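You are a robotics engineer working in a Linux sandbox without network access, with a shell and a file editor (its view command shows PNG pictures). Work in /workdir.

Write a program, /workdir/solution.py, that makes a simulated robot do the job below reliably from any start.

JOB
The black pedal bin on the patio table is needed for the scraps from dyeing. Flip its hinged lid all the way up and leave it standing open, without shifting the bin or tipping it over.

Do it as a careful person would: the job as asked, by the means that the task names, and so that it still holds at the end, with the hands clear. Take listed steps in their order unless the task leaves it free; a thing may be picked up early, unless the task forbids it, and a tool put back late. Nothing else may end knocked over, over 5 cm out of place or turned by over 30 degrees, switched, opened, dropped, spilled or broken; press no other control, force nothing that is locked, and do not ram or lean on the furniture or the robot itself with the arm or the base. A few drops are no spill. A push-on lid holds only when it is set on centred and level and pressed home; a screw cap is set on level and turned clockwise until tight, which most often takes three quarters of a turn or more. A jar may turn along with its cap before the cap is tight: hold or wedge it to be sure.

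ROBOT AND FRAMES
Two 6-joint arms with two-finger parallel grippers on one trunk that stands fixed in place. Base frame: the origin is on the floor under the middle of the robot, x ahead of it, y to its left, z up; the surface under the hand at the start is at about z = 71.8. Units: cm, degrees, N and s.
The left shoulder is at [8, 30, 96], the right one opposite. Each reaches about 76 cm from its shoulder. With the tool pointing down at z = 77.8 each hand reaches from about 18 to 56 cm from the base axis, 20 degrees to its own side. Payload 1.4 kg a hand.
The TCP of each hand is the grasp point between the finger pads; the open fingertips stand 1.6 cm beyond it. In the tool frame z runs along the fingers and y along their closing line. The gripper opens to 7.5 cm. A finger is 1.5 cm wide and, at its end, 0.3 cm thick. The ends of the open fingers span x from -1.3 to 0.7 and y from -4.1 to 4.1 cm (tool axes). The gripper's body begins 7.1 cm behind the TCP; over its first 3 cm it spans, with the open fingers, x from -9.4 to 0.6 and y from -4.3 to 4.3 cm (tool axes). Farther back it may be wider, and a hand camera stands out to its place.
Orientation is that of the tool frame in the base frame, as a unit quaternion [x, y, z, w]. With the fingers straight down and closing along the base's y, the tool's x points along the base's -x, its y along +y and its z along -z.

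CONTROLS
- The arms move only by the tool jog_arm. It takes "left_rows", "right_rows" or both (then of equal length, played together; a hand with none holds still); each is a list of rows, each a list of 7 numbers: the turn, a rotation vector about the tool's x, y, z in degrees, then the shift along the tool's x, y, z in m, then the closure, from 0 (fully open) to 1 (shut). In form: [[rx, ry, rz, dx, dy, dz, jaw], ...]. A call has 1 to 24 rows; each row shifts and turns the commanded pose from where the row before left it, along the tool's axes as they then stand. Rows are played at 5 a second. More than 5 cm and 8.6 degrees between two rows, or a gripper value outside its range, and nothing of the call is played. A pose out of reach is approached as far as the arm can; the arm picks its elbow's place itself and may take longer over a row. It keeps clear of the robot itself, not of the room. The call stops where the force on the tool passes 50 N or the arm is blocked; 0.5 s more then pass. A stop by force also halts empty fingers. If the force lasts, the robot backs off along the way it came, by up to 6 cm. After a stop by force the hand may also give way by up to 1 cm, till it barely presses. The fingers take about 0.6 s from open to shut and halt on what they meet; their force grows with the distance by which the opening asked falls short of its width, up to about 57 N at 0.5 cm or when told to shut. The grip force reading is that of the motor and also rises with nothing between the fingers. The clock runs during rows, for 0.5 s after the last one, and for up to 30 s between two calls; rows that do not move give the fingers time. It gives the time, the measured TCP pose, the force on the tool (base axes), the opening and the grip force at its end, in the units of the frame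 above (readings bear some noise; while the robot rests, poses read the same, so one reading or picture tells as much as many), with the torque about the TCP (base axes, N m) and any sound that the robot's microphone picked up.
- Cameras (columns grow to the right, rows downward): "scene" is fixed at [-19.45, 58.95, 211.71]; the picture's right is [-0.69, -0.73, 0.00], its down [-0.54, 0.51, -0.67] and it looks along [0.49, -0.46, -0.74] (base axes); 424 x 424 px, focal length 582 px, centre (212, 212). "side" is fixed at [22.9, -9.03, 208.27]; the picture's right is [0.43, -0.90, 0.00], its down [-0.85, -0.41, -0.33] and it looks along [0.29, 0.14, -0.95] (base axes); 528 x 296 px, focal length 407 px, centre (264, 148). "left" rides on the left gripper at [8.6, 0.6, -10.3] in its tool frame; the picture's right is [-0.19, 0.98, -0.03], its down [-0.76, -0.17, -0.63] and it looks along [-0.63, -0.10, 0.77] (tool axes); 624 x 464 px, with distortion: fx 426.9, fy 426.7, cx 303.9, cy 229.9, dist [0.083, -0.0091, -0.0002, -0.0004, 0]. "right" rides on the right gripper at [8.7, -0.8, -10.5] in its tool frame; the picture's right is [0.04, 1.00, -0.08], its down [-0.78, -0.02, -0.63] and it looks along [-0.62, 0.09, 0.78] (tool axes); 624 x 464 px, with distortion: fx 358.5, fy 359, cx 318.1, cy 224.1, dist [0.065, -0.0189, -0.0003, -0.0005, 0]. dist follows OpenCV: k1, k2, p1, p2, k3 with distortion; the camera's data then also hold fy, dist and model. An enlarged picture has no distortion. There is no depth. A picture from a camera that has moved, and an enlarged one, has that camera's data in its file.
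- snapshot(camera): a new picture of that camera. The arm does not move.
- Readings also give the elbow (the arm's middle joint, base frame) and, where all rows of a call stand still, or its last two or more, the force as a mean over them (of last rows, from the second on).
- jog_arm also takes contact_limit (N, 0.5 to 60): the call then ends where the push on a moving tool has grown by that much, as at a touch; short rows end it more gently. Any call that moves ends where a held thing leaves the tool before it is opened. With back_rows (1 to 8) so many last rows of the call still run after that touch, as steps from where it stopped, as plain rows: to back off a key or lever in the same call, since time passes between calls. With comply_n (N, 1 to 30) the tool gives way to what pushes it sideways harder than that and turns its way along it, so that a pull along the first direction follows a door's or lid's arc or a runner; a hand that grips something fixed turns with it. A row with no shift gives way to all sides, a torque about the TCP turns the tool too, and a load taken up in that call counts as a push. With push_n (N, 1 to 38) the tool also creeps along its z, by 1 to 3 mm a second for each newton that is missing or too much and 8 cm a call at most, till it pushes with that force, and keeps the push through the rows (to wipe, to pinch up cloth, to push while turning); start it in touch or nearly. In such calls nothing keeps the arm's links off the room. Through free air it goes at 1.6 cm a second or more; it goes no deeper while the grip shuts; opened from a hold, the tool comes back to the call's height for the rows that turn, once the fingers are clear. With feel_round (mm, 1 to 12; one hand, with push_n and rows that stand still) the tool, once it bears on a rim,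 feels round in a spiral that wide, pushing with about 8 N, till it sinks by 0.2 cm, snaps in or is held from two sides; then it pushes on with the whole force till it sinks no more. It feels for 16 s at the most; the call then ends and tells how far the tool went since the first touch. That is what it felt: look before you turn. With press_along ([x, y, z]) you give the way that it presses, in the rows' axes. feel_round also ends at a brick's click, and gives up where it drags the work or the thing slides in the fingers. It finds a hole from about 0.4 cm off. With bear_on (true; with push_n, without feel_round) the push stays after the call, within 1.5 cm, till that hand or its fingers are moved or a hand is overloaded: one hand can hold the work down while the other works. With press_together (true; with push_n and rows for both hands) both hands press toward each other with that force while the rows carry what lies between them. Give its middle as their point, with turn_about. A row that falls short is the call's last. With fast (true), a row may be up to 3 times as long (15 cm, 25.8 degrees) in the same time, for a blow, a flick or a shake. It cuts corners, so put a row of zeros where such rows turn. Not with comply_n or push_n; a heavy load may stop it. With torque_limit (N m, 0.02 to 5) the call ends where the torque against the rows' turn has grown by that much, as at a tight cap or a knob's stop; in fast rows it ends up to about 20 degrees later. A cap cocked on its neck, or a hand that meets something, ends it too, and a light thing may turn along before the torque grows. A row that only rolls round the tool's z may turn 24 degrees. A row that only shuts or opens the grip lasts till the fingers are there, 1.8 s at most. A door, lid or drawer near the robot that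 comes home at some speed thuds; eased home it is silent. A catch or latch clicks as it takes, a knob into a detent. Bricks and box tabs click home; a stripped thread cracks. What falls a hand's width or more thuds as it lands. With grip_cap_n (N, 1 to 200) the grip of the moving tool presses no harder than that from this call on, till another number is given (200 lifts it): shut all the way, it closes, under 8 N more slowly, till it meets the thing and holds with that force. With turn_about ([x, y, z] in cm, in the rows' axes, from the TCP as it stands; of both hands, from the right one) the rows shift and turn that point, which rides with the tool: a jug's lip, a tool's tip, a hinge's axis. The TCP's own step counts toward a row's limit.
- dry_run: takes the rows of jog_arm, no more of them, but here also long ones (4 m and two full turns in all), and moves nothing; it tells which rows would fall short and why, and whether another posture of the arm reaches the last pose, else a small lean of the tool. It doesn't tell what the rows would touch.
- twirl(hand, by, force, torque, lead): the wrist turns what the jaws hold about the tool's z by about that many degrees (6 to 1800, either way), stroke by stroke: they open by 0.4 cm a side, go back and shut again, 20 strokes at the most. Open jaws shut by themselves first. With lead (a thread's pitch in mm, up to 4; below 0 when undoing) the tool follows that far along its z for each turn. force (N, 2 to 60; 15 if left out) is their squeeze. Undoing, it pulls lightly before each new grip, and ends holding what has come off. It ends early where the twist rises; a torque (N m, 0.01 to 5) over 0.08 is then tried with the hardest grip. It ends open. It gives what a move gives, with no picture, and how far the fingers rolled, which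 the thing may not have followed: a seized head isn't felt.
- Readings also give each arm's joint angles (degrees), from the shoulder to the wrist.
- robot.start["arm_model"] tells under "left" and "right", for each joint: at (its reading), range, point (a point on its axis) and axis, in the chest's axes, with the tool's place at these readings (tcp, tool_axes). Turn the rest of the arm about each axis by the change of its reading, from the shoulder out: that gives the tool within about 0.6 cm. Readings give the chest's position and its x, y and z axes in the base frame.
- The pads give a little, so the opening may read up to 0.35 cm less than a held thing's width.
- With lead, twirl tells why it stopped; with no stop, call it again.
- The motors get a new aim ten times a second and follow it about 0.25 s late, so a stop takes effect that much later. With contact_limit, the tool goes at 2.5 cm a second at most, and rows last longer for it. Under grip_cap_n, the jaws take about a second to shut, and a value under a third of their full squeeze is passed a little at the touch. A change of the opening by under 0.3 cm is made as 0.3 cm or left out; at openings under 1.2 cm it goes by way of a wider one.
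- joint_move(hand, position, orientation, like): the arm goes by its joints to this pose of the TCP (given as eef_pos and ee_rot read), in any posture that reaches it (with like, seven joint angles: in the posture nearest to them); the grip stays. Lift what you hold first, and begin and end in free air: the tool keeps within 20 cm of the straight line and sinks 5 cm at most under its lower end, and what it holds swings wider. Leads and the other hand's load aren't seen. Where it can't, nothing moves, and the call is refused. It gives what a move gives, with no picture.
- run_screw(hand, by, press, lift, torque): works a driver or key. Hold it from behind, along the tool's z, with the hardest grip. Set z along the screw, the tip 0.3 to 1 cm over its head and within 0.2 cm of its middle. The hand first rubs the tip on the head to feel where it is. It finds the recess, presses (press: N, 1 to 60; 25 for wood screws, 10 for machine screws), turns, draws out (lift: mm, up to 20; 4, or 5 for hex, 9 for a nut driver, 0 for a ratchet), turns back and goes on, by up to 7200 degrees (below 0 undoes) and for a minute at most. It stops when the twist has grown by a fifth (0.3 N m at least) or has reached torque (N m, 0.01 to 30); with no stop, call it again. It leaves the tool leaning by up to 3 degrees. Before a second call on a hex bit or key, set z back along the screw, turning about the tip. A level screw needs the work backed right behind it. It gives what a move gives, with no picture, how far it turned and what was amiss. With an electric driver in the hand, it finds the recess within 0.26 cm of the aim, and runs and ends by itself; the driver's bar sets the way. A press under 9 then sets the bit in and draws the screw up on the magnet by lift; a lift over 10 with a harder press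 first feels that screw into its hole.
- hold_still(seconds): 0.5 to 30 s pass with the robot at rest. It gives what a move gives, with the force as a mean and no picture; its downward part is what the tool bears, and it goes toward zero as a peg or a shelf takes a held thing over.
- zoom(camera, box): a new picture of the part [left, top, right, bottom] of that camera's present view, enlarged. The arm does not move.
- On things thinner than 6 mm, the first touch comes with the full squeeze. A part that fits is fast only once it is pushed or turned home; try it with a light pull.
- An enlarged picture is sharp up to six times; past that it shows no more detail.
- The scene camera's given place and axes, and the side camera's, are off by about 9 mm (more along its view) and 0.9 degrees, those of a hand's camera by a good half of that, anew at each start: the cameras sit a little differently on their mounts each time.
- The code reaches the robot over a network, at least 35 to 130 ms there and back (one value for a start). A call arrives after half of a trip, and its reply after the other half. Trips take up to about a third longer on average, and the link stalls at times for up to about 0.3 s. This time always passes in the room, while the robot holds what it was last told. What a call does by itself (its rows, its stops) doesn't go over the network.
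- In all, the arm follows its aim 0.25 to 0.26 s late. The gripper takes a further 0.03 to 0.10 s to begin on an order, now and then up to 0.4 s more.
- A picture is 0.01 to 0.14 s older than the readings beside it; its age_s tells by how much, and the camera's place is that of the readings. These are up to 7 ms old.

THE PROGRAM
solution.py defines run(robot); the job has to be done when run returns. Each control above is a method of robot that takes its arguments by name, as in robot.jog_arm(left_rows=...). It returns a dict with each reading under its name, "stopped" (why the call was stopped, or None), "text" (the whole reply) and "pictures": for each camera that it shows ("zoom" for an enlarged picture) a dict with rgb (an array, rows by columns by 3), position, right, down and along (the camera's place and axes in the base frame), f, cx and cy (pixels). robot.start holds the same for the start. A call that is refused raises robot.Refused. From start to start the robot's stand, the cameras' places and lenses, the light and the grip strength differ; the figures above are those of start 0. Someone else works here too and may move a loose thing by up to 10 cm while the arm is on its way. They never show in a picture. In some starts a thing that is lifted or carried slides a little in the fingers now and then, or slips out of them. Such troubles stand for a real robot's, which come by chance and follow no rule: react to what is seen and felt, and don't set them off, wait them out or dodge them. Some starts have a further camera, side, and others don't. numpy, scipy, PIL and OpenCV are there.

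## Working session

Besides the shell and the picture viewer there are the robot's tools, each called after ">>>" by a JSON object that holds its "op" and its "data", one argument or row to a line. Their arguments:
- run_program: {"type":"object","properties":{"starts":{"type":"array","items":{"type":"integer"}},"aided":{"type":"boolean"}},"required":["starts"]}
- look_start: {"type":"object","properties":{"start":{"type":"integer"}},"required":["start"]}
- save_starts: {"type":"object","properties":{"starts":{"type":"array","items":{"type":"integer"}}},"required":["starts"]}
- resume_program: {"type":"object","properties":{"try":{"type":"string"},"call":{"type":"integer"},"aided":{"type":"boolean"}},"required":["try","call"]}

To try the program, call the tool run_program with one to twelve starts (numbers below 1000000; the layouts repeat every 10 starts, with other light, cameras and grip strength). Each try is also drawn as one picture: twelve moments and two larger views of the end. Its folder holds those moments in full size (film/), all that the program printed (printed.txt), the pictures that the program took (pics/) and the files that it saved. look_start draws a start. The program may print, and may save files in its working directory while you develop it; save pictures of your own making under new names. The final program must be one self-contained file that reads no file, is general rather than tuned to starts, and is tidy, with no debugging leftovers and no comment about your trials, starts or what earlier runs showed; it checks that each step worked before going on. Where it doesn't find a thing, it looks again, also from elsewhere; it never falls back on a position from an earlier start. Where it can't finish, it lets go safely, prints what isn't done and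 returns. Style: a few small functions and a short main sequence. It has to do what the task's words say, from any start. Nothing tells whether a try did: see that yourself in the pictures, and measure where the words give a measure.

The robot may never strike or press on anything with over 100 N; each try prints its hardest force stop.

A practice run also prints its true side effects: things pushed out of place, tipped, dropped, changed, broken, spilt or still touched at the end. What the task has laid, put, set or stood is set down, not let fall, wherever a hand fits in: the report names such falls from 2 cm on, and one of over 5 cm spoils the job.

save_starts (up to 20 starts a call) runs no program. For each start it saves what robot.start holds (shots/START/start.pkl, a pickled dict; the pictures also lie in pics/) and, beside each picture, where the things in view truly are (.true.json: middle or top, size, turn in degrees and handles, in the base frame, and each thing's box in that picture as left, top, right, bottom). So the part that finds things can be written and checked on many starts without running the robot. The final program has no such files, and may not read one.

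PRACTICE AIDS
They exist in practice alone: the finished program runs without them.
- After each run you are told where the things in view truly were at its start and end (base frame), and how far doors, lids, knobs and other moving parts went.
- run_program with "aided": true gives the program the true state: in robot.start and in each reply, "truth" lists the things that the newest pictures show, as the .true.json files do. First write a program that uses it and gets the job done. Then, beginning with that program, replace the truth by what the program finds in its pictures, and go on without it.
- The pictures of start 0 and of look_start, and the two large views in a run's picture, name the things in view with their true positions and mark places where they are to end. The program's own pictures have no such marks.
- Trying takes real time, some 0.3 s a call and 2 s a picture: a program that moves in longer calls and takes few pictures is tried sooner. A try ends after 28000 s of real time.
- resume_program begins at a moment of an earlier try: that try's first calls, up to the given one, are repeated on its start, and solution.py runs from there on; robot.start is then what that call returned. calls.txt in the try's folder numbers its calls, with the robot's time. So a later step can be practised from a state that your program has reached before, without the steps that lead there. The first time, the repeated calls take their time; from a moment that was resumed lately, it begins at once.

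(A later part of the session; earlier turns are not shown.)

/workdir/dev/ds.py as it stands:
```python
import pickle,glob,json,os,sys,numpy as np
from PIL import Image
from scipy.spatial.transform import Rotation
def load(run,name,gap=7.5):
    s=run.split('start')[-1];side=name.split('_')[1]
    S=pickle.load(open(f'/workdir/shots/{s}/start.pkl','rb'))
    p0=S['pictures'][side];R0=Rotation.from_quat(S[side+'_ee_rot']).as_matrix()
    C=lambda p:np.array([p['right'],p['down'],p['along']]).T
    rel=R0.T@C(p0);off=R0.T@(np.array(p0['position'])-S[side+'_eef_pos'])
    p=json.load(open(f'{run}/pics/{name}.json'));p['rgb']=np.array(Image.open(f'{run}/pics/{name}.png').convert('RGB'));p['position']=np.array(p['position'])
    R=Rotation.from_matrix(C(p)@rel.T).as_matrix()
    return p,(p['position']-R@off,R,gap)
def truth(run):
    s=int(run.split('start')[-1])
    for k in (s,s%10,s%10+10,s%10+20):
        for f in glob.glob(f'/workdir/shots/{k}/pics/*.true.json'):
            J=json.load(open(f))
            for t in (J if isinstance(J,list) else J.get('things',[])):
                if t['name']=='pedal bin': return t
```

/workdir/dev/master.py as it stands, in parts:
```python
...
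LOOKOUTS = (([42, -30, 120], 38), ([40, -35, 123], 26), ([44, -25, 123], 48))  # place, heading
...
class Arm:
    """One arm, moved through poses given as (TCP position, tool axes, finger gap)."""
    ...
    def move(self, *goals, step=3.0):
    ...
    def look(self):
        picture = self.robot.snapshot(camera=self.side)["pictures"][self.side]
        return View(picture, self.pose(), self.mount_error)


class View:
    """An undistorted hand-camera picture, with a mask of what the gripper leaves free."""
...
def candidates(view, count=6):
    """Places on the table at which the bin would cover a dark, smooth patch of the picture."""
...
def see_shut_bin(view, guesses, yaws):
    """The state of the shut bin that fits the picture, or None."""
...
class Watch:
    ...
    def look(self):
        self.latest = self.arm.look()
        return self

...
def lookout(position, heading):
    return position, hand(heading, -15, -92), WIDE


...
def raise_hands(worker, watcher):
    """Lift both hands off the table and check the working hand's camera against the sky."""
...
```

>>> {"op": "run_program", "data": {
  "starts": [88907,26,28,22,29],
  "aided": true
}}

```text
start 88907: the program ran to its end; ended at 71 s after 53 calls; force stops 0; side effects: none; picture: runs/020_start88907/film.png
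truly, at the start (base frame, cm): pedal bin lid middle [50.7, 10.9, 108.4], turned to -0.0 degrees (shut 0.0, open 94.0); yellow dye bottle middle [40.4, 47.7, 77.5], turned -78.0 degrees; large white rubber band middle [29.7, 41.4, 72.1], its own corners [[27.1, 43.5, 72.1], [29.8, 38.3, 72.1], [32.7, 39.5, 72.1], [29.5, 44.4, 72.1]], 100% lying open; pedal bin middle [50.7, 11.0, 89.3], turned 2.0 degrees; purple nozzle cap middle [50.8, 54.9, 83.7], turned -4.0 degrees; purple dye bottle middle [50.8, 54.9, 77.5], turned -4.0 degrees; pedal middle [51.2, -3.9, 75.9], turned to -0.0 degrees (shut 0.0, open 6.0); funnel middle [30.3, 64.4, 78.3], turned 12.0 degrees; white nozzle cap middle [41.0, 67.9, 83.7], turned -86.0 degrees; torn card hang tab middle [73.4, -37.8, 73.0], its own corners [[70.7, -34.1, 72.5], [69.9, -39.9, 72.5], [76.5, -43.1, 72.3], [77.6, -35.5, 72.3]], 100% lying open; empty squeeze bottle middle [41.0, 67.9, 77.5], turned -86.0 degrees; pink nozzle cap middle [83.3, -38.2, 83.7], turned -88.0 degrees
truly, at the end (base frame, cm): pedal bin lid middle [50.1, 25.8, 119.4], turned to 94.0 degrees (shut 0.0, open 94.0); large white rubber band middle [29.7, 41.4, 72.1], its own corners [[27.1, 43.5, 72.1], [29.8, 38.3, 72.1], [32.7, 39.5, 72.1], [29.5, 44.4, 72.1]], 100% lying open; purple nozzle cap middle [50.8, 54.9, 83.7], turned -4.0 degrees; pedal bin middle [50.7, 11.0, 89.3], turned 2.0 degrees
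truly, parts that move: pedal bin lid turns from 0 (shut) to 94 (open) degrees: -0 at the start, -0 to 94 on the way, 94 at the end; pedal turns from 0 (shut) to 6 (open) degrees: -0 at the start, -0 to -0 on the way, -0 at the end
Done: the lid stands at 94.0 degrees, the bin moved 0.00 cm.

start 26: the program ran to its end; ended at 74 s after 55 calls; force stops 0; side effects: none; picture: runs/020_start26/film.png
truly, at the start (base frame, cm): pedal bin lid middle [58.5, 11.8, 107.8], turned to -0.0 degrees (shut 0.0, open 94.0); yellow nozzle cap middle [45.8, 47.7, 83.1], turned -74.0 degrees; large white rubber band middle [35.6, 40.7, 71.6], its own corners [[32.9, 42.6, 71.6], [35.9, 37.6, 71.6], [38.7, 39.0, 71.6], [35.1, 43.7, 71.6]], 100% lying open; yellow dye bottle middle [45.8, 47.7, 76.9], turned -74.0 degrees; purple nozzle cap middle [51.2, 53.6, 83.1], turned 21.0 degrees; pedal bin middle [58.5, 11.9, 88.7], turned 6.0 degrees; large white rubber band middle [40.5, 52.7, 71.6], its own corners [[39.6, 55.8, 71.6], [37.5, 51.1, 71.6], [40.9, 49.7, 71.6], [44.0, 54.3, 71.6]], 100% lying open; purple dye bottle middle [51.2, 53.6, 76.9], turned 21.0 degrees; pedal middle [60.1, -3.1, 75.4], turned to -0.0 degrees (shut 0.0, open 6.0); funnel middle [34.6, 63.7, 77.7], turned 16.0 degrees; white nozzle cap middle [45.5, 68.1, 83.1], turned -137.0 degrees; empty squeeze bottle middle [45.5, 68.1, 76.9], turned -137.0 degrees
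truly, at the end (base frame, cm): pedal bin lid middle [57.0, 26.6, 118.8], turned to 94.0 degrees (shut 0.0, open 94.0); yellow nozzle cap middle [45.8, 47.7, 83.1], turned -74.0 degrees; large white rubber band middle [35.6, 40.7, 71.6], its own corners [[32.9, 42.6, 71.6], [35.9, 37.6, 71.6], [38.7, 39.0, 71.6], [35.1, 43.7, 71.6]], 100% lying open; yellow dye bottle middle [45.8, 47.7, 76.9], turned -74.0 degrees; purple nozzle cap middle [51.2, 53.6, 83.1], turned 21.0 degrees
truly, parts that move: pedal bin lid turns from 0 (shut) to 94 (open) degrees: -0 at the start, -0 to 94 on the way, 94 at the end; pedal turns from 0 (shut) to 6 (open) degrees: -0 at the start, -0 to -0 on the way, -0 at the end
Done: the lid stands at 94.0 degrees, the bin moved 0.02 cm.

start 28: the program ran to its end; ended at 75 s after 57 calls; force stops 0; side effects: none; picture: runs/020_start28/film.png
truly, at the start (base frame, cm): pedal bin lid middle [50.3, 0.9, 108.7], turned to -0.0 degrees (shut 0.0, open 94.0); yellow nozzle cap middle [43.2, 38.4, 84.0], turned -83.0 degrees; yellow dye bottle middle [43.2, 38.4, 77.8], turned -83.0 degrees; large white rubber band middle [32.1, 33.0, 72.5], its own corners [[29.7, 35.3, 72.5], [31.9, 29.9, 72.5], [34.9, 30.8, 72.5], [32.1, 36.0, 72.5]], 100% lying open; purple nozzle cap middle [46.4, 46.8, 84.0], turned 8.0 degrees; purple dye bottle middle [46.4, 46.8, 77.8], turned 8.0 degrees; large white rubber band middle [38.8, 44.1, 72.5], its own corners [[38.3, 47.3, 72.5], [35.5, 43.0, 72.5], [38.7, 41.1, 72.5], [42.5, 45.2, 72.5]], 100% lying open; large white rubber band middle [30.2, 40.8, 72.5], its own corners [[27.5, 38.9, 72.5], [33.3, 39.4, 72.5], [32.0, 43.0, 72.5], [27.9, 42.7, 72.5]], 100% lying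 open; pedal middle [49.6, -14.0, 76.3], turned to -0.0 degrees (shut 0.0, open 6.0); white nozzle cap middle [48.0, 53.6, 84.0], turned -48.0 degrees; empty squeeze bottle middle [48.0, 53.6, 77.8], turned -48.0 degrees; funnel middle [37.3, 55.3, 78.6], turned 28.0 degrees; pedal bin middle [50.3, 1.0, 89.6], turned -3.0 degrees; torn card hang tab middle [68.8, -49.7, 73.3], its own corners [[66.5, -45.7, 72.9], [65.1, -51.4, 72.9], [71.5, -55.1, 72.6], [73.1, -47.7, 72.6]], 100% lying open; pink nozzle cap middle [78.7, -50.9, 84.0], turned -93.0 degrees
truly, at the end (base frame, cm): pedal bin lid middle [51.1, 15.8, 119.7], turned to 94.0 degrees (shut 0.0, open 94.0); yellow nozzle cap middle [43.2, 38.4, 84.0], turned -83.0 degrees; purple nozzle cap middle [46.4, 46.8, 84.0], turned 8.0 degrees; yellow dye bottle middle [43.2, 38.4, 77.8], turned -83.0 degrees; large white rubber band middle [32.1, 33.0, 72.5], its own corners [[29.7, 35.3, 72.5], [31.9, 29.9, 72.5], [34.9, 30.8, 72.5], [32.1, 36.0, 72.5]], 100% lying open; large white rubber band middle [30.2, 40.8, 72.5], its own corners [[27.5, 38.9, 72.5], [33.3, 39.4, 72.5], [32.0, 43.0, 72.5], [27.9, 42.7, 72.5]], 100% lying open; white nozzle cap middle [48.0, 53.6, 84.0], turned -48.0 degrees; purple dye bottle middle [46.4, 46.8, 77.8], turned 8.0 degrees; large white rubber band middle [38.8, 44.1, 72.5], its own corners [[38.3, 47.3, 72.5], [35.5, 43.0, 72.5], [38.7, 41.1, 72.5], [42.5, 45.2, 72.5]], 100% lying open; funnel middle [37.3, 55.3, 78.6], turned 28.0 degrees
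truly, parts that move: pedal bin lid turns from 0 (shut) to 94 (open) degrees: -0 at the start, -0 to 94 on the way, 94 at the end; pedal turns from 0 (shut) to 6 (open) degrees: -0 at the start, -0 to -0 on the way, -0 at the end
Done: the lid stands at 94.5 degrees, the bin moved 0.01 cm.

start 22: the program ran to its end; ended at 75 s after 57 calls; force stops 0; side effects: none; picture: runs/020_start22/film.png
truly, at the start (base frame, cm): pedal bin lid middle [53.9, 3.1, 108.9], turned to -0.0 degrees (shut 0.0, open 94.0); yellow nozzle cap middle [49.4, 41.0, 84.3], turned -87.0 degrees; large white rubber band middle [37.8, 36.4, 72.7], its own corners [[35.6, 38.8, 72.7], [37.5, 33.3, 72.7], [40.5, 34.0, 72.7], [38.1, 39.4, 72.7]], 100% lying open; yellow dye bottle middle [49.4, 41.0, 78.1], turned -87.0 degrees; large white rubber band middle [36.5, 44.3, 72.7], its own corners [[33.7, 42.6, 72.7], [39.5, 42.6, 72.7], [38.5, 46.3, 72.7], [34.3, 46.3, 72.7]], 100% lying open; large white rubber band middle [45.3, 47.0, 72.7], its own corners [[45.1, 50.2, 72.7], [42.0, 46.1, 72.7], [45.0, 44.0, 72.7], [49.0, 47.8, 72.7]], 100% lying open; purple nozzle cap middle [59.3, 43.7, 84.3], turned 29.0 degrees; pedal middle [52.1, -11.7, 76.5], turned to -0.0 degrees (shut 0.0, open 6.0); purple dye bottle middle [59.3, 43.7, 78.1], turned 29.0 degrees; funnel middle [41.9, 59.0, 78.9], turned 3.0 degrees; pedal bin middle [53.9, 3.2, 89.9], turned -7.0 degrees; white nozzle cap middle [61.2, 58.6, 84.3], turned -66.0 degrees; empty squeeze bottle middle [61.2, 58.6, 78.1], turned -66.0 degrees; torn card hang tab middle [68.8, -48.6, 73.6], its own corners [[66.8, -44.5, 73.1], [65.1, -50.1, 73.1], [71.1, -54.3, 72.9], [73.3, -47.0, 72.9]], 100%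 lying open; pink nozzle cap middle [78.6, -50.6, 84.3], turned -97.0 degrees
truly, at the end (base frame, cm): pedal bin lid middle [55.7, 17.9, 120.0], turned to 94.0 degrees (shut 0.0, open 94.0); yellow nozzle cap middle [49.4, 41.0, 84.3], turned -87.0 degrees; large white rubber band middle [37.8, 36.4, 72.7], its own corners [[35.6, 38.8, 72.7], [37.5, 33.3, 72.7], [40.5, 34.0, 72.7], [38.1, 39.4, 72.7]], 100% lying open; yellow dye bottle middle [49.4, 41.0, 78.1], turned -87.0 degrees; large white rubber band middle [36.5, 44.3, 72.7], its own corners [[33.7, 42.6, 72.7], [39.5, 42.6, 72.7], [38.5, 46.3, 72.7], [34.3, 46.3, 72.7]], 100% lying open
truly, parts that move: pedal bin lid turns from 0 (shut) to 94 (open) degrees: -0 at the start, -0 to 94 on the way, 94 at the end; pedal turns from 0 (shut) to 6 (open) degrees: -0 at the start, -0 to -0 on the way, -0 at the end
Done: the lid stands at 94.9 degrees, the bin moved 0.07 cm.

start 29: the program ran to its end; ended at 77 s after 55 calls; force stops 0; side effects: none; picture: runs/020_start29/film.png
truly, at the start (base frame, cm): pedal bin lid middle [51.1, 6.3, 108.1], turned to -0.0 degrees (shut 0.0, open 94.0); yellow nozzle cap middle [43.8, 43.8, 83.5], turned -83.0 degrees; yellow dye bottle middle [43.8, 43.8, 77.3], turned -83.0 degrees; large white rubber band middle [39.3, 49.5, 71.9], its own corners [[38.8, 52.7, 71.9], [36.0, 48.3, 71.9], [39.2, 46.4, 71.9], [42.9, 50.5, 71.9]], 100% lying open; pedal middle [50.5, -8.6, 75.7], turned to -0.0 degrees (shut 0.0, open 6.0); pedal bin middle [51.1, 6.4, 89.0], turned -3.0 degrees; purple nozzle cap middle [53.7, 56.5, 83.5], turned -19.0 degrees; purple dye bottle middle [53.7, 56.5, 77.3], turned -19.0 degrees; funnel middle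 [37.4, 60.5, 78.0], turned -16.0 degrees; white nozzle cap middle [49.6, 62.1, 83.5], turned -102.0 degrees; empty squeeze bottle middle [49.6, 62.1, 77.3], turned -102.0 degrees; torn card hang tab middle [70.0, -44.1, 72.8], its own corners [[67.6, -40.2, 72.3], [66.3, -45.9, 72.3], [72.7, -49.6, 72.0], [74.3, -42.1, 72.0]], 100% lying open; pink nozzle cap middle [79.8, -45.3, 83.5], turned -93.0 degrees; pink dye bottle middle [79.9, -45.3, 77.3], turned -93.0 degrees
truly, at the end (base frame, cm): pedal bin lid middle [51.8, 21.2, 119.2], turned to 94.0 degrees (shut 0.0, open 94.0); yellow nozzle cap middle [43.8, 43.8, 83.5], turned -83.0 degrees; yellow dye bottle middle [43.8, 43.8, 77.3], turned -83.0 degrees; large white rubber band middle [32.7, 38.3, 71.9], its own corners [[30.3, 40.6, 71.9], [32.5, 35.2, 71.9], [35.5, 36.1, 71.9], [32.6, 41.3, 71.9]], 100% lying open; large white rubber band middle [30.7, 46.1, 71.9], its own corners [[28.0, 44.2, 71.9], [33.8, 44.7, 71.9], [32.5, 48.3, 71.9], [28.4, 47.9, 71.9]], 100% lying open
truly, parts that move: pedal bin lid turns from 0 (shut) to 94 (open) degrees: -0 at the start, -0 to 94 on the way, 94 at the end; pedal turns from 0 (shut) to 6 (open) degrees: -0 at the start, -0 to -0 on the way, -0 at the end
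Done: the lid stands at 94.8 degrees, the bin moved 0.02 cm.
```

```bash
cd /workdir && cp dev/master.py solution.py; for f in runs/018*/log.txt; do echo $f; cat $f; done
```

```text
runs/018*/log.txtcat: 'runs/018*/log.txt': No such file or directory
```

```bash
cd /workdir && for f in runs/020*/log.txt; do echo $f; cat $f; done; diff dev/master.py solution.py && echo same; diff dev/master_v1.py solution.py
```

```text
runs/020_start22/log.txt
see0.92 see0.98 . . . up . up . up . 72.1(71.4) . 75.1(74.3) . 78.0(77.2) . 80.6(79.8) . 83.8(83.0) . 84.9(84.1) . 85.8(85.0) . 87.0(86.2) . 88.1(87.2) . 89.4(88.5) . 90.3(89.4) . 91.3(90.4) . 92.7(91.7) . 94.1(93.4) . 94.8(94.0) . 94.8(94.0) s0.07 up 94.9(94.0) 94.9(94.0) 94.9(94.0) s0.07
runs/020_start26/log.txt
see0.89 see0.94 . . . up . up . up . 71.1(71.3) . 74.3(74.6) . 77.5(77.4) . 80.7(80.6) . 84.0(84.0) . 84.8(84.8) . 85.8(85.9) . 87.2(87.2) . 87.8(87.9) . 89.2(89.2) . 90.2(90.2) . 91.3(91.3) . 92.5(92.4) . 93.9(94.0) . 93.5(94.0) . up 93.9(94.0) 94.0(94.0) 94.0(94.0) .
runs/020_start28/log.txt
see0.92 see0.91 . . . up . up . up . 71.7(70.7) . 74.2(73.5) . 77.2(76.6) . 79.7(79.2) . 83.4(82.9) . 84.2(83.6) . 85.4(84.8) . 86.4(85.9) . 87.5(86.9) . 88.5(88.1) . 89.8(89.3) . 90.7(90.4) . 91.6(91.3) . 92.6(92.2) . 94.5(94.0) . 94.6(94.0) . up 94.6(94.0) 94.5(94.0) 94.5(94.0) .
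runs/020_start29/log.txt
see0.94 see0.91 . . . up . up . up . 72.0(71.1) . 75.0(74.0) . 78.2(77.2) . 81.3(80.2) . 84.5(83.4) . 83.9(84.4) . 86.8(85.8) . 87.6(86.9) . 89.1(88.1) . 90.3(89.3) . 91.2(90.4) . 92.2(91.4) . 93.8(93.0) . 94.9(94.0) . 94.8(94.0) . up 94.9(94.0) 94.8(94.0) 94.8(94.0) .
runs/020_start88907/log.txt
see0.87 see1.00 . . . up . up . up . 72.9(72.5) . 75.6(75.4) . 78.2(77.9) . 81.3(80.9) . 84.6(84.1) . 86.0(85.4) . 86.9(86.5) . 88.1(87.7) . 89.2(88.7) . 89.7(90.0) . 90.7(90.8) . 91.6(91.8) . 94.0(94.0) . 93.9(94.0) . up 94.0(94.0) 94.0(94.0) 94.0(94.0) .
same
23a24
> LIFTED = 74         # from this angle on, the lid is watched step by step
25a27
> CLOSE_MATCH = 0.72  # the same for the shut lid, whose width tells the distance
267,271c269,292
< def tab_support(view, state):
<     outline = Outline(view, state)
<     distance, strength = outline.edges(3)
<     support = (strength * np.exp(-(distance / 2) ** 2))[outline.part == TAB]
<     return support.sum() / max(len(support), 30)
---
> def tilted(view, state, degrees):
>     """The state with another hand error about x, but at the same place in the picture."""
>     new = changed(state, 5, state[5] + degrees)
>     new[:3] = (state[:3] - view.tcp) @ turn(*state[5:]) @ turn(*new[5:]).T + view.tcp
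>     return new
> 
> 
> def find_tab(view, state, yaws):
>     """The state in which the tab's ends are clearly lighter than the bin beside them, or None."""
>     on_bin = np.zeros_like(view.free)
>     cv2.fillConvexPoly(on_bin, hull(view.project(np.vstack(bin_parts(state)[:TAB]), state[5:])), 1)
>     on_bin *= view.free
>     end = np.array(list(product((1.8, 2.2, 2.6), (-13.3, -13.6, -13.9, -14.2), [0.4])))
>     points = np.vstack([end @ turn(0, 0, -aside) * [side, 1, 1]
>                         for aside in (0, 9) for side in (-1, 1)])
> 
>     def contrast(trial):
>         pixels = view.project(place(trial, points), trial[5:]).reshape(2, -1, 2)
>         tab, beside = sample(view.tone, pixels).mean(2)
>         return np.mean(np.tanh(3 * (tab - beside)) * sample(on_bin, pixels).min(0))
> 
>     trials = [tilted(view, state, degrees) for degrees in range(-6, 7)]
>     best = max((changed(trial, YAW, yaw) for trial in trials for yaw in yaws), key=contrast)
>     return best if contrast(best) > 0.35 else None
298a320,321
>     if state is not None:
>         state = find_tab(view, state, yaws)
301d323
<     state = max((changed(state, YAW, yaw) for yaw in yaws), key=lambda s: tab_support(view, s))
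303,304c325,326
<     found = all(match(view, state, [part]) > GOOD_MATCH for part in (BODY, LID, TAB))
<     return state if found else None
---
>     body, lid, tab = (match(view, state, [part]) for part in (BODY, LID, TAB))
>     return state if min(body, tab) > GOOD_MATCH and lid > CLOSE_MATCH else None
348c370
<                    for yaw, angle in product((-6, -2, 2), (80, 88, 96))]
---
>                    for yaw, angle in product((-6, -2, 2), (72, 80, 88, 96))]
436,437c458,459
<     """Raise the lid almost upright. False if it does not come along or the bin moves."""
<     for low, high in ((0, 24), (26, 56), (58, 84)):
---
>     """Raise the lid most of the way. False if it does not come along or the bin moves."""
>     for low, high in ((0, 24), (26, 56), (58, LIFTED)):
446,447c468,470
<     angle, resting = 0, watch.bin_shift()
<     for aim in range(87, 110):
---
>     aim, angle, resting = LIFTED, watch.raised_angle(), watch.bin_shift()
>     while aim < UPRIGHT + 20:
>         aim += 3 if max(aim, angle) < UPRIGHT - 5 else 1
```

>>> {"op": "run_program", "data": {
  "starts": [704310,815421,926532,137643,248754,359865,460976,571087,682198,793209]
}}

```text
start 704310: the program ran to its end; ended at 80 s after 53 calls; force stops 0; side effects: none; picture: runs/021_start704310/film.png
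truly, at the start (base frame, cm): pedal bin lid middle [55.2, 7.5, 108.1], turned to -0.0 degrees (shut 0.0, open 94.0); yellow nozzle cap middle [47.0, 44.8, 83.4], turned -81.0 degrees; large white rubber band middle [36.0, 39.0, 71.9], its own corners [[33.6, 41.3, 71.9], [35.9, 36.0, 71.9], [38.9, 37.0, 71.9], [35.9, 42.1, 71.9]], 100% lying open; yellow dye bottle middle [47.0, 44.8, 77.3], turned -81.0 degrees; purple nozzle cap middle [49.1, 51.7, 83.4], turned 25.0 degrees; large white rubber band middle [33.9, 46.8, 71.9], its own corners [[31.3, 44.8, 71.9], [37.1, 45.4, 71.9], [35.7, 49.0, 71.9], [31.5, 48.6, 71.9]], 100% lying open; purple dye bottle middle [49.1, 51.7, 77.3], turned 25.0 degrees; large white rubber band middle [42.4, 50.4, 71.9], its own corners [[41.9, 53.5, 71.9], [39.2, 49.1, 71.9], [42.4, 47.3, 71.9], [46.0, 51.5, 71.9]], 100% lying open; pedal bin middle [55.2, 7.6, 89.0], turned -1.0 degrees; pedal middle [54.9, -7.4, 75.7], turned to -0.0 degrees (shut 0.0, open 6.0); funnel middle [39.3, 62.3, 78.0], turned 25.0 degrees; white nozzle cap middle [56.9, 62.1, 83.4], turned -127.0 degrees; empty squeeze bottle middle [56.9, 62.1, 77.3], turned -127.0 degrees; torn card hang tab middle [75.2, -42.5, 72.7], its own corners [[72.8, -38.6, 72.3], [71.6, -44.3, 72.3], [78.0, -47.9, 72.0], [79.5, -40.4, 72.0]], 100% lying open
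truly, at the end (base frame, cm): pedal bin lid middle [55.6, 22.4, 119.2], turned to 94.0 degrees (shut 0.0, open 94.0); yellow nozzle cap middle [47.0, 44.8, 83.4], turned -81.0 degrees; purple nozzle cap middle [49.1, 51.7, 83.4], turned 25.0 degrees
truly, parts that move: pedal bin lid turns from 0 (shut) to 94 (open) degrees: -0 at the start, -0 to 94 on the way, 94 at the end; pedal turns from 0 (shut) to 6 (open) degrees: -0 at the start, -0 to -0 on the way, -0 at the end
Done: the lid stands at 94.7 degrees, the bin moved 0.00 cm.

start 815421: the program ran to its end; ended at 79 s after 55 calls; force stops 0; side effects: none; picture: runs/021_start815421/film.png
truly, at the start (base frame, cm): pedal bin lid middle [50.2, 3.2, 107.7], turned to -0.0 degrees (shut 0.0, open 94.0); yellow nozzle cap middle [40.5, 40.1, 83.0], turned -79.0 degrees; yellow dye bottle middle [40.5, 40.1, 76.8], turned -79.0 degrees; large white rubber band middle [29.8, 34.0, 71.4], its own corners [[27.2, 36.1, 71.4], [29.8, 30.9, 71.4], [32.7, 32.0, 71.4], [29.6, 37.0, 71.4]], 100% lying open; purple nozzle cap middle [42.6, 49.5, 83.0], turned 12.0 degrees; purple dye bottle middle [42.6, 49.5, 76.8], turned 12.0 degrees; large white rubber band middle [35.6, 45.5, 71.4], its own corners [[35.0, 48.7, 71.4], [32.5, 44.1, 71.4], [35.8, 42.5, 71.4], [39.3, 46.8, 71.4]], 100% lying open; large white rubber band middle [27.3, 41.6, 71.4], its own corners [[24.8, 39.6, 71.4], [30.5, 40.4, 71.4], [29.0, 43.9, 71.4], [24.9, 43.3, 71.4]], 100% lying open; pedal middle [50.5, -11.7, 75.2], turned to -0.0 degrees (shut 0.0, open 6.0); funnel middle [32.9, 55.7, 77.6], turned -3.0 degrees; pedal bin middle [50.2, 3.3, 88.6], turned 1.0 degrees; white nozzle cap middle [48.0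, 59.4, 83.0], turned -57.0 degrees; empty squeeze bottle middle [48.0, 59.4, 76.8], turned -57.0 degrees; torn card hang tab middle [72.1, -46.0, 72.3], its own corners [[69.5, -42.2, 71.8], [68.6, -47.9, 71.8], [75.2, -51.2, 71.6], [76.3, -43.7, 71.6]], 100% lying open
truly, at the end (base frame, cm): pedal bin lid middle [49.9, 18.1, 118.7], turned to 94.0 degrees (shut 0.0, open 94.0); purple nozzle cap middle [42.6, 49.5, 83.0], turned 12.0 degrees; yellow dye bottle middle [40.5, 40.1, 76.8], turned -79.0 degrees; large white rubber band middle [29.8, 34.0, 71.4], its own corners [[27.2, 36.1, 71.4], [29.8, 30.9, 71.4], [32.7, 32.0, 71.4], [29.6, 37.0, 71.4]], 100% lying open; large white rubber band middle [27.3, 41.6, 71.4], its own corners [[24.8, 39.6, 71.4], [30.5, 40.4, 71.4], [29.0, 43.9, 71.4], [24.9, 43.3, 71.4]], 100% lying open; funnel middle [32.9, 55.7, 77.6], turned -3.0 degrees
truly, parts that move: pedal bin lid turns from 0 (shut) to 94 (open) degrees: -0 at the start, -0 to 94 on the way, 94 at the end; pedal turns from 0 (shut) to 6 (open) degrees: -0 at the start, -0 to -0 on the way, -0 at the end
Done: the lid stands at 94.8 degrees, the bin moved 0.01 cm.

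start 926532: the program ran to its end; ended at 82 s after 57 calls; force stops 0; side effects: none; picture: runs/021_start926532/film.png
truly, at the start (base frame, cm): pedal bin lid middle [53.9, 3.1, 108.9], turned to -0.0 degrees (shut 0.0, open 94.0); yellow nozzle cap middle [49.4, 41.0, 84.3], turned -87.0 degrees; large white rubber band middle [37.8, 36.4, 72.7], its own corners [[35.6, 38.8, 72.7], [37.5, 33.3, 72.7], [40.5, 34.0, 72.7], [38.1, 39.4, 72.7]], 100% lying open; yellow dye bottle middle [49.4, 41.0, 78.1], turned -87.0 degrees; large white rubber band middle [36.5, 44.3, 72.7], its own corners [[33.7, 42.6, 72.7], [39.5, 42.6, 72.7], [38.5, 46.3, 72.7], [34.3, 46.3, 72.7]], 100% lying open; large white rubber band middle [45.3, 47.0, 72.7], its own corners [[45.1, 50.2, 72.7], [42.0, 46.1, 72.7], [45.0, 44.0, 72.7], [49.0, 47.8, 72.7]], 100% lying open; purple nozzle cap middle [59.3, 43.7, 84.3], turned 29.0 degrees; pedal middle [52.1, -11.7, 76.5], turned to -0.0 degrees (shut 0.0, open 6.0); purple dye bottle middle [59.3, 43.7, 78.1], turned 29.0 degrees; funnel middle [41.9, 59.0, 78.9], turned 3.0 degrees; pedal bin middle [53.9, 3.2, 89.9], turned -7.0 degrees; white nozzle cap middle [61.2, 58.6, 84.3], turned -66.0 degrees; empty squeeze bottle middle [61.2, 58.6, 78.1], turned -66.0 degrees; torn card hang tab middle [68.8, -48.6, 73.6], its own corners [[66.8, -44.5, 73.1], [65.1, -50.1, 73.1], [71.1, -54.3, 72.9], [73.3, -47.0, 72.9]], 100% lying open; pink nozzle cap middle [78.6, -50.6, 84.3], turned -97.0 degrees
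truly, at the end (base frame, cm): pedal bin lid middle [55.7, 17.9, 120.0], turned to 94.0 degrees (shut 0.0, open 94.0); yellow nozzle cap middle [49.4, 41.0, 84.3], turned -87.0 degrees; large white rubber band middle [37.8, 36.4, 72.7], its own corners [[35.6, 38.8, 72.7], [37.5, 33.3, 72.7], [40.5, 34.0, 72.7], [38.1, 39.4, 72.7]], 100% lying open; yellow dye bottle middle [49.4, 41.0, 78.1], turned -87.0 degrees; large white rubber band middle [36.5, 44.3, 72.7], its own corners [[33.7, 42.6, 72.7], [39.5, 42.6, 72.7], [38.5, 46.3, 72.7], [34.3, 46.3, 72.7]], 100% lying open; purple nozzle cap middle [59.3, 43.7, 84.3], turned 29.0 degrees
truly, parts that move: pedal bin lid turns from 0 (shut) to 94 (open) degrees: -0 at the start, -0 to 94 on the way, 94 at the end; pedal turns from 0 (shut) to 6 (open) degrees: -0 at the start, -0 to -0 on the way, -0 at the end
Done: the lid stands at 93.4 degrees, the bin moved 0.00 cm.

start 137643: the program ran to its end; ended at 78 s after 51 calls; force stops 0; side effects: none; picture: runs/021_start137643/film.png
truly, at the start (base frame, cm): pedal bin lid middle [54.5, 5.2, 108.5], turned to -0.0 degrees (shut 0.0, open 94.0); yellow nozzle cap middle [42.8, 41.6, 83.8], turned -76.0 degrees; yellow dye bottle middle [42.8, 41.6, 77.7], turned -76.0 degrees; large white rubber band middle [32.4, 34.8, 72.3], its own corners [[29.7, 36.8, 72.3], [32.6, 31.8, 72.3], [35.4, 33.0, 72.3], [32.0, 37.9, 72.3]], 100% lying open; purple nozzle cap middle [48.9, 50.8, 83.8], turned -7.0 degrees; large white rubber band middle [37.6, 46.7, 72.3], its own corners [[36.8, 49.8, 72.3], [34.6, 45.1, 72.3], [38.0, 43.7, 72.3], [41.2, 48.2, 72.3]], 100% lying open; purple dye bottle middle [48.9, 50.8, 77.7], turned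 -7.0 degrees; pedal middle [55.6, -9.6, 76.1], turned to -0.0 degrees (shut 0.0, open 6.0); pedal bin middle [54.5, 5.3, 89.4], turned 4.0 degrees; white nozzle cap middle [49.7, 58.5, 83.8], turned -28.0 degrees; funnel middle [33.6, 57.5, 78.4], turned 6.0 degrees; empty squeeze bottle middle [49.7, 58.5, 77.7], turned -28.0 degrees; torn card hang tab middle [79.1, -42.6, 73.2], its own corners [[76.3, -39.0, 72.7], [75.7, -44.8, 72.7], [82.4, -47.7, 72.4], [83.2, -40.2, 72.4]], 100% lying open
truly, at the end (base frame, cm): pedal bin lid middle [53.4, 20.1, 119.6], turned to 94.0 degrees (shut 0.0, open 94.0); yellow nozzle cap middle [42.8, 41.6, 83.8], turned -76.0 degrees; large white rubber band middle [32.4, 34.8, 72.3], its own corners [[29.7, 36.8, 72.3], [32.6, 31.8, 72.3], [35.4, 33.0, 72.3], [32.0, 37.9, 72.3]], 100% lying open; purple nozzle cap middle [48.9, 50.8, 83.8], turned -7.0 degrees; large white rubber band middle [37.6, 46.7, 72.3], its own corners [[36.8, 49.8, 72.3], [34.6, 45.1, 72.3], [38.0, 43.7, 72.3], [41.2, 48.2, 72.3]], 100% lying open
truly, parts that move: pedal bin lid turns from 0 (shut) to 94 (open) degrees: -0 at the start, -0 to 94 on the way, 94 at the end; pedal turns from 0 (shut) to 6 (open) degrees: -0 at the start, -0 to -0 on the way, -0 at the end
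Done: the lid stands at 93.9 degrees, the bin moved 0.01 cm.

start 248754: the program ran to its end; ended at 77 s after 53 calls; force stops 0; side effects: none; picture: runs/021_start248754/film.png
truly, at the start (base frame, cm): pedal bin lid middle [57.3, 9.2, 109.1], turned to -0.0 degrees (shut 0.0, open 94.0); yellow nozzle cap middle [47.5, 46.1, 84.4], turned -79.0 degrees; large white rubber band middle [36.7, 39.9, 72.8], its own corners [[34.2, 42.0, 72.8], [36.8, 36.8, 72.8], [39.7, 38.0, 72.8], [36.5, 42.9, 72.8]], 100% lying open; yellow dye bottle middle [47.5, 46.1, 78.2], turned -79.0 degrees; large white rubber band middle [34.3, 47.5, 72.8], its own corners [[31.7, 45.5, 72.8], [37.5, 46.3, 72.8], [36.0, 49.9, 72.8], [31.8, 49.2, 72.8]], 100% lying open; purple nozzle cap middle [53.2, 50.7, 84.4], turned -16.0 degrees; large white rubber band middle [42.6, 51.5, 72.8], its own corners [[41.9, 54.6, 72.8], [39.4, 50.1, 72.8], [42.8, 48.4, 72.8], [46.2, 52.8, 72.8]], 100% lying open; purple dye bottle middle [53.2, 50.7, 78.2], turned -16.0 degrees; pedal bin middle [57.3, 9.3, 90.0], turned 1.0 degrees; pedal middle [57.6, -5.7, 76.6], turned to -0.0 degrees (shut 0.0, open 6.0); white nozzle cap middle [53.9, 59.5, 84.4], turned -45.0 degrees; empty squeeze bottle middle [53.9, 59.5, 78.2], turned -45.0 degrees; funnel middle [38.9, 63.9, 79.0], turned 28.0 degrees; torn card hang tab middle [79.3, -39.9, 73.7], its own corners [[76.7, -36.2, 73.2], [75.8, -41.9, 73.2], [82.4, -45.2, 73.0], [83.5, -37.7, 73.0]], 100% lying open
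truly, at the end (base frame, cm): pedal bin lid middle [56.9, 24.1, 120.1], turned to 94.0 degrees (shut 0.0, open 94.0); yellow nozzle cap middle [47.5, 46.1, 84.4], turned -79.0 degrees; large white rubber band middle [36.7, 39.9, 72.8], its own corners [[34.2, 42.0, 72.8], [36.8, 36.8, 72.8], [39.7, 38.0, 72.8], [36.5, 42.9, 72.8]], 100% lying open; purple nozzle cap middle [53.2, 50.7, 84.4], turned -16.0 degrees; yellow dye bottle middle [47.5, 46.1, 78.2], turned -79.0 degrees
truly, parts that move: pedal bin lid turns from 0 (shut) to 94 (open) degrees: -0 at the start, -0 to 94 on the way, 94 at the end; pedal turns from 0 (shut) to 6 (open) degrees: -0 at the start, -0 to -0 on the way, -0 at the end
Done: the lid stands at 95.1 degrees, the bin moved 0.01 cm.

start 359865: the program ran to its end; ended at 82 s after 57 calls; force stops 0; side effects: none; picture: runs/021_start359865/film.png
truly, at the start (base frame, cm): pedal bin lid middle [59.4, 9.0, 109.0], turned to -0.0 degrees (shut 0.0, open 94.0); large white rubber band middle [39.7, 40.3, 72.7], its own corners [[37.3, 42.5, 72.7], [39.7, 37.2, 72.7], [42.6, 38.2, 72.7], [39.6, 43.3, 72.7]], 100% lying open; yellow nozzle cap middle [50.7, 46.1, 84.3], turned -80.0 degrees; yellow dye bottle middle [50.7, 46.1, 78.1], turned -80.0 degrees; large white rubber band middle [37.5, 48.0, 72.7], its own corners [[34.9, 46.0, 72.7], [40.7, 46.7, 72.7], [39.3, 50.2, 72.7], [35.1, 49.7, 72.7]], 100% lying open; large white rubber band middle [45.9, 51.7, 72.7], its own corners [[45.4, 54.8, 72.7], [42.8, 50.4, 72.7], [46.0, 48.6, 72.7], [49.6, 52.8, 72.7]], 100% lying open; pedal bin middle [59.4, 9.1, 89.9], turned 0.0 degrees; purple nozzle cap middle [60.4, 51.5, 84.3], turned 21.0 degrees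; purple dye bottle middle [60.4, 51.5, 78.1], turned 21.0 degrees; pedal middle [59.3, -5.9, 76.5], turned to -0.0 degrees (shut 0.0, open 6.0); funnel middle [41.3, 63.2, 78.9], turned 10.0 degrees; white nozzle cap middle [53.4, 62.8, 84.3], turned -130.0 degrees; empty squeeze bottle middle [53.4, 62.8, 78.1], turned -130.0 degrees; torn card hang tab middle [80.0, -40.8, 73.6], its own corners [[77.5, -36.9, 73.1], [76.4, -42.6, 73.1], [82.9, -46.1, 72.9], [84.3, -38.6, 72.9]], 100% lying open
truly, at the end (base frame, cm): pedal bin lid middle [59.5, 23.9, 120.0], turned to 94.0 degrees (shut 0.0, open 94.0); yellow nozzle cap middle [50.7, 46.1, 84.3], turned -80.0 degrees; large white rubber band middle [39.7, 40.3, 72.7], its own corners [[37.3, 42.5, 72.7], [39.7, 37.2, 72.7], [42.6, 38.2, 72.7], [39.6, 43.3, 72.7]], 100% lying open; large white rubber band middle [37.5, 48.0, 72.7], its own corners [[34.9, 46.0, 72.7], [40.7, 46.7, 72.7], [39.3, 50.2, 72.7], [35.1, 49.7, 72.7]], 100% lying open; yellow dye bottle middle [50.7, 46.1, 78.1], turned -80.0 degrees
truly, parts that move: pedal bin lid turns from 0 (shut) to 94 (open) degrees: -0 at the start, -0 to 94 on the way, 94 at the end; pedal turns from 0 (shut) to 6 (open) degrees: -0 at the start, -0 to -0 on the way, -0 at the end
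Done: the lid stands at 94.4 degrees, the bin moved 0.03 cm.

start 460976: the program ran to its end; ended at 84 s after 55 calls; force stops 0; side effects: none; picture: runs/021_start460976/film.png
truly, at the start (base frame, cm): pedal bin lid middle [58.5, 11.8, 107.8], turned to -0.0 degrees (shut 0.0, open 94.0); yellow nozzle cap middle [45.8, 47.7, 83.1], turned -74.0 degrees; large white rubber band middle [35.6, 40.7, 71.6], its own corners [[32.9, 42.6, 71.6], [35.9, 37.6, 71.6], [38.7, 39.0, 71.6], [35.1, 43.7, 71.6]], 100% lying open; yellow dye bottle middle [45.8, 47.7, 76.9], turned -74.0 degrees; large white rubber band middle [32.5, 48.1, 71.6], its own corners [[30.1, 45.9, 71.6], [35.8, 47.2, 71.6], [34.0, 50.6, 71.6], [29.9, 49.6, 71.6]], 100% lying open; purple nozzle cap middle [51.2, 53.6, 83.1], turned 21.0 degrees; pedal bin middle [58.5, 11.9, 88.7], turned 6.0 degrees; large white rubber band middle [40.5, 52.7, 71.6], its own corners [[39.6, 55.8, 71.6], [37.5, 51.1, 71.6], [40.9, 49.7, 71.6], [44.0, 54.3, 71.6]], 100% lying open; purple dye bottle middle [51.2, 53.6, 76.9], turned 21.0 degrees; pedal middle [60.1, -3.1, 75.4], turned to -0.0 degrees (shut 0.0, open 6.0); funnel middle [34.6, 63.7, 77.7], turned 16.0 degrees; white nozzle cap middle [45.5, 68.1, 83.1], turned -137.0 degrees; empty squeeze bottle middle [45.5, 68.1, 76.9], turned -137.0 degrees
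truly, at the end (base frame, cm): pedal bin lid middle [57.0, 26.6, 118.8], turned to 94.0 degrees (shut 0.0, open 94.0); yellow nozzle cap middle [45.8, 47.7, 83.1], turned -74.0 degrees; large white rubber band middle [35.6, 40.7, 71.6], its own corners [[32.9, 42.6, 71.6], [35.9, 37.6, 71.6], [38.7, 39.0, 71.6], [35.1, 43.7, 71.6]], 100% lying open; yellow dye bottle middle [45.8, 47.7, 76.9], turned -74.0 degrees; purple nozzle cap middle [51.2, 53.6, 83.1], turned 21.0 degrees
truly, parts that move: pedal bin lid turns from 0 (shut) to 94 (open) degrees: -0 at the start, -0 to 94 on the way, 94 at the end; pedal turns from 0 (shut) to 6 (open) degrees: -0 at the start, -0 to -0 on the way, -0 at the end
Done: the lid stands at 93.8 degrees, the bin moved 0.04 cm.

start 571087: the program ran to its end; ended at 83 s after 53 calls; force stops 0; side effects: none; picture: runs/021_start571087/film.png
truly, at the start (base frame, cm): pedal bin lid middle [50.7, 10.9, 108.4], turned to -0.0 degrees (shut 0.0, open 94.0); yellow dye bottle middle [40.4, 47.7, 77.5], turned -78.0 degrees; large white rubber band middle [29.7, 41.4, 72.1], its own corners [[27.1, 43.5, 72.1], [29.8, 38.3, 72.1], [32.7, 39.5, 72.1], [29.5, 44.4, 72.1]], 100% lying open; pedal bin middle [50.7, 11.0, 89.3], turned 2.0 degrees; purple nozzle cap middle [50.8, 54.9, 83.7], turned -4.0 degrees; large white rubber band middle [27.2, 49.0, 72.1], its own corners [[24.6, 46.9, 72.1], [30.4, 47.8, 72.1], [28.8, 51.3, 72.1], [24.7, 50.6, 72.1]], 100% lying open; large white rubber band middle [35.4, 53.0, 72.1], its own corners [[34.7, 56.2, 72.1], [32.3, 51.6, 72.1], [35.6, 50.0, 72.1], [39.0, 54.4, 72.1]], 100% lying open; purple dye bottle middle [50.8, 54.9, 77.5], turned -4.0 degrees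; pedal middle [51.2, -3.9, 75.9], turned to -0.0 degrees (shut 0.0, open 6.0); funnel middle [30.3, 64.4, 78.3], turned 12.0 degrees; white nozzle cap middle [41.0, 67.9, 83.7], turned -86.0 degrees; torn card hang tab middle [73.4, -37.8, 73.0], its own corners [[70.7, -34.1, 72.5], [69.9, -39.9, 72.5], [76.5, -43.1, 72.3], [77.6, -35.5, 72.3]], 100% lying open; empty squeeze bottle middle [41.0, 67.9, 77.5], turned -86.0 degrees; pink nozzle cap middle [83.3, -38.2, 83.7], turned -88.0 degrees
truly, at the end (base frame, cm): pedal bin lid middle [50.1, 25.8, 119.4], turned to 94.0 degrees (shut 0.0, open 94.0); yellow nozzle cap middle [40.4, 47.7, 83.7], turned -78.0 degrees; yellow dye bottle middle [40.4, 47.7, 77.5], turned -78.0 degrees; large white rubber band middle [29.7, 41.4, 72.1], its own corners [[27.1, 43.5, 72.1], [29.8, 38.3, 72.1], [32.7, 39.5, 72.1], [29.5, 44.4, 72.1]], 100% lying open; large white rubber band middle [27.2, 49.0, 72.1], its own corners [[24.6, 46.9, 72.1], [30.4, 47.8, 72.1], [28.8, 51.3, 72.1], [24.7, 50.6, 72.1]], 100% lying open; purple nozzle cap middle [50.8, 54.9, 83.7], turned -4.0 degrees; pedal bin middle [50.7, 11.0, 89.3], turned 2.0 degrees
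truly, parts that move: pedal bin lid turns from 0 (shut) to 94 (open) degrees: -0 at the start, -0 to 94 on the way, 94 at the end; pedal turns from 0 (shut) to 6 (open) degrees: -0 at the start, -0 to -0 on the way, -0 at the end
Done: the lid stands at 93.4 degrees, the bin moved 0.00 cm.

start 682198: the program ran to its end; ended at 86 s after 57 calls; force stops 0; side effects: none; picture: runs/021_start682198/film.png
truly, at the start (base frame, cm): pedal bin lid middle [50.3, 0.9, 108.7], turned to -0.0 degrees (shut 0.0, open 94.0); yellow nozzle cap middle [43.2, 38.4, 84.0], turned -83.0 degrees; yellow dye bottle middle [43.2, 38.4, 77.8], turned -83.0 degrees; large white rubber band middle [32.1, 33.0, 72.5], its own corners [[29.7, 35.3, 72.5], [31.9, 29.9, 72.5], [34.9, 30.8, 72.5], [32.1, 36.0, 72.5]], 100% lying open; purple nozzle cap middle [46.4, 46.8, 84.0], turned 8.0 degrees; purple dye bottle middle [46.4, 46.8, 77.8], turned 8.0 degrees; large white rubber band middle [38.8, 44.1, 72.5], its own corners [[38.3, 47.3, 72.5], [35.5, 43.0, 72.5], [38.7, 41.1, 72.5], [42.5, 45.2, 72.5]], 100% lying open; large white rubber band middle [30.2, 40.8, 72.5], its own corners [[27.5, 38.9, 72.5], [33.3, 39.4, 72.5], [32.0, 43.0, 72.5], [27.9, 42.7, 72.5]], 100% lying open; pedal middle [49.6, -14.0, 76.3], turned to -0.0 degrees (shut 0.0, open 6.0); white nozzle cap middle [48.0, 53.6, 84.0], turned -48.0 degrees; empty squeeze bottle middle [48.0, 53.6, 77.8], turned -48.0 degrees; funnel middle [37.3, 55.3, 78.6], turned 28.0 degrees; pedal bin middle [50.3, 1.0, 89.6], turned -3.0 degrees; torn card hang tab middle [68.8, -49.7, 73.3], its own corners [[66.5, -45.7, 72.9], [65.1, -51.4, 72.9], [71.5, -55.1, 72.6], [73.1, -47.7, 72.6]],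 100% lying open; pink nozzle cap middle [78.7, -50.9, 84.0], turned -93.0 degrees
truly, at the end (base frame, cm): pedal bin lid middle [51.1, 15.8, 119.7], turned to 94.0 degrees (shut 0.0, open 94.0); yellow nozzle cap middle [43.2, 38.4, 84.0], turned -83.0 degrees; purple nozzle cap middle [46.4, 46.8, 84.0], turned 8.0 degrees; yellow dye bottle middle [43.2, 38.4, 77.8], turned -83.0 degrees; large white rubber band middle [32.1, 33.0, 72.5], its own corners [[29.7, 35.3, 72.5], [31.9, 29.9, 72.5], [34.9, 30.8, 72.5], [32.1, 36.0, 72.5]], 100% lying open; large white rubber band middle [30.2, 40.8, 72.5], its own corners [[27.5, 38.9, 72.5], [33.3, 39.4, 72.5], [32.0, 43.0, 72.5], [27.9, 42.7, 72.5]], 100% lying open; white nozzle cap middle [48.0, 53.6, 84.0], turned -48.0 degrees; purple dye bottle middle [46.4, 46.8, 77.8], turned 8.0 degrees; large white rubber band middle [38.8, 44.1, 72.5], its own corners [[38.3, 47.3, 72.5], [35.5, 43.0, 72.5], [38.7, 41.1, 72.5], [42.5, 45.2, 72.5]], 100% lying open; funnel middle [37.3, 55.3, 78.6], turned 28.0 degrees
truly, parts that move: pedal bin lid turns from 0 (shut) to 94 (open) degrees: -0 at the start, -0 to 94 on the way, 94 at the end; pedal turns from 0 (shut) to 6 (open) degrees: -0 at the start, -0 to -0 on the way, -0 at the end
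Done: the lid stands at 94.1 degrees, the bin moved 0.01 cm.

start 793209: the program ran to its end; ended at 80 s after 55 calls; force stops 0; side effects: none; picture: runs/021_start793209/film.png
truly, at the start (base frame, cm): pedal bin lid middle [51.1, 6.3, 108.1], turned to -0.0 degrees (shut 0.0, open 94.0); yellow nozzle cap middle [43.8, 43.8, 83.5], turned -83.0 degrees; yellow dye bottle middle [43.8, 43.8, 77.3], turned -83.0 degrees; large white rubber band middle [32.7, 38.3, 71.9], its own corners [[30.3, 40.6, 71.9], [32.5, 35.2, 71.9], [35.5, 36.1, 71.9], [32.6, 41.3, 71.9]], 100% lying open; large white rubber band middle [30.7, 46.1, 71.9], its own corners [[28.0, 44.2, 71.9], [33.8, 44.7, 71.9], [32.5, 48.3, 71.9], [28.4, 47.9, 71.9]], 100% lying open; large white rubber band middle [39.3, 49.5, 71.9], its own corners [[38.8, 52.7, 71.9], [36.0, 48.3, 71.9], [39.2, 46.4, 71.9], [42.9, 50.5, 71.9]], 100% lying open; pedal middle [50.5, -8.6, 75.7], turned to -0.0 degrees (shut 0.0, open 6.0); pedal bin middle [51.1, 6.4, 89.0], turned -3.0 degrees; purple nozzle cap middle [53.7, 56.5, 83.5], turned -19.0 degrees; purple dye bottle middle [53.7, 56.5, 77.3], turned -19.0 degrees; funnel middle [37.4, 60.5, 78.0], turned -16.0 degrees; white nozzle cap middle [49.6, 62.1, 83.5], turned -102.0 degrees; empty squeeze bottle middle [49.6, 62.1, 77.3], turned -102.0 degrees; torn card hang tab middle [70.0, -44.1, 72.8], its own corners [[67.6, -40.2, 72.3], [66.3, -45.9, 72.3], [72.7, -49.6, 72.0], [74.3, -42.1, 72.0]], 100% lying open; pink nozzle cap middle [79.8, -45.3, 83.5], turned -93.0 degrees; pink dye bottle middle [79.9, -45.3, 77.3], turned -93.0 degrees
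truly, at the end (base frame, cm): pedal bin lid middle [51.8, 21.2, 119.2], turned to 94.0 degrees (shut 0.0, open 94.0); yellow nozzle cap middle [43.8, 43.8, 83.5], turned -83.0 degrees; large white rubber band middle [32.7, 38.3, 71.9], its own corners [[30.3, 40.6, 71.9], [32.5, 35.2, 71.9], [35.5, 36.1, 71.9], [32.6, 41.3, 71.9]], 100% lying open; large white rubber band middle [30.7, 46.1, 71.9], its own corners [[28.0, 44.2, 71.9], [33.8, 44.7, 71.9], [32.5, 48.3, 71.9], [28.4, 47.9, 71.9]], 100% lying open
truly, parts that move: pedal bin lid turns from 0 (shut) to 94 (open) degrees: -0 at the start, -0 to 94 on the way, 94 at the end; pedal turns from 0 (shut) to 6 (open) degrees: -0 at the start, -0 to -0 on the way, -0 at the end
Done: the lid stands at 94.8 degrees, the bin moved 0.01 cm.
```

```bash
cd /workdir && python3 - <<'E'
from PIL import Image
import glob
fs=sorted(glob.glob('runs/021_*/film.png'))
im=Image.new('RGB',(4*480,3*220),'white')
for i,f in enumerate(fs):
    a=Image.open(f);l=a.crop((120,600,520,1000)).resize((200,200));r=a.crop((690,600,1230,1000)).resize((270,200))
    im.paste(l,((i%4)*480,(i//4)*220));im.paste(r,((i%4)*480+200,(i//4)*220))
im.save('dev/ends2.png')
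E
cat > dev/g10.py <<'E'
import sys;sys.path.insert(0,'dev')
from ds import *
from master import *
G=pickle.load(open('dev/G.pkl','rb'));rng=np.random.default_rng(1);R={}
for g in G:
    v2=View(*g['b'],g['m'])
    for d in (1,2,4,6,10):
        for k in range(2):
            a=rng.uniform(0,6.28);s=g['s'].copy();s[:2]+=d*np.array([np.cos(a),np.sin(a)])
            r=see_shut_bin(v2,[s],[s[3]])
            key='none' if r is None else 'ok' if np.linalg.norm(r[:3]-g['s2'][:3])<.8 else 'WRONG'
            R.setdefault(d,{}).setdefault(key,0);R[d][key]+=1
print(R)
E
python3 dev/g10.py
cat dev/master.py dev/tail.py > solution.py; cat >> solution.py <<'E'

def _run(robot):
    worker, watcher = Arm(robot, "right"), Arm(robot, "left")
    raise_hands(worker, watcher)
    for position, heading in LOOKOUTS:
        worker.move(lookout(position, heading))
        view = worker.look()
        print(see_shut_bin(view, candidates(view), np.arange(-40, 41.0)), _L[-1])
E
```

```text
{1: {'ok': 64}, 2: {'ok': 55, 'none': 9}, 4: {'ok': 25, 'none': 38, 'WRONG': 1}, 6: {'none': 48, 'ok': 16}, 10: {'none': 59, 'ok': 5}}
```

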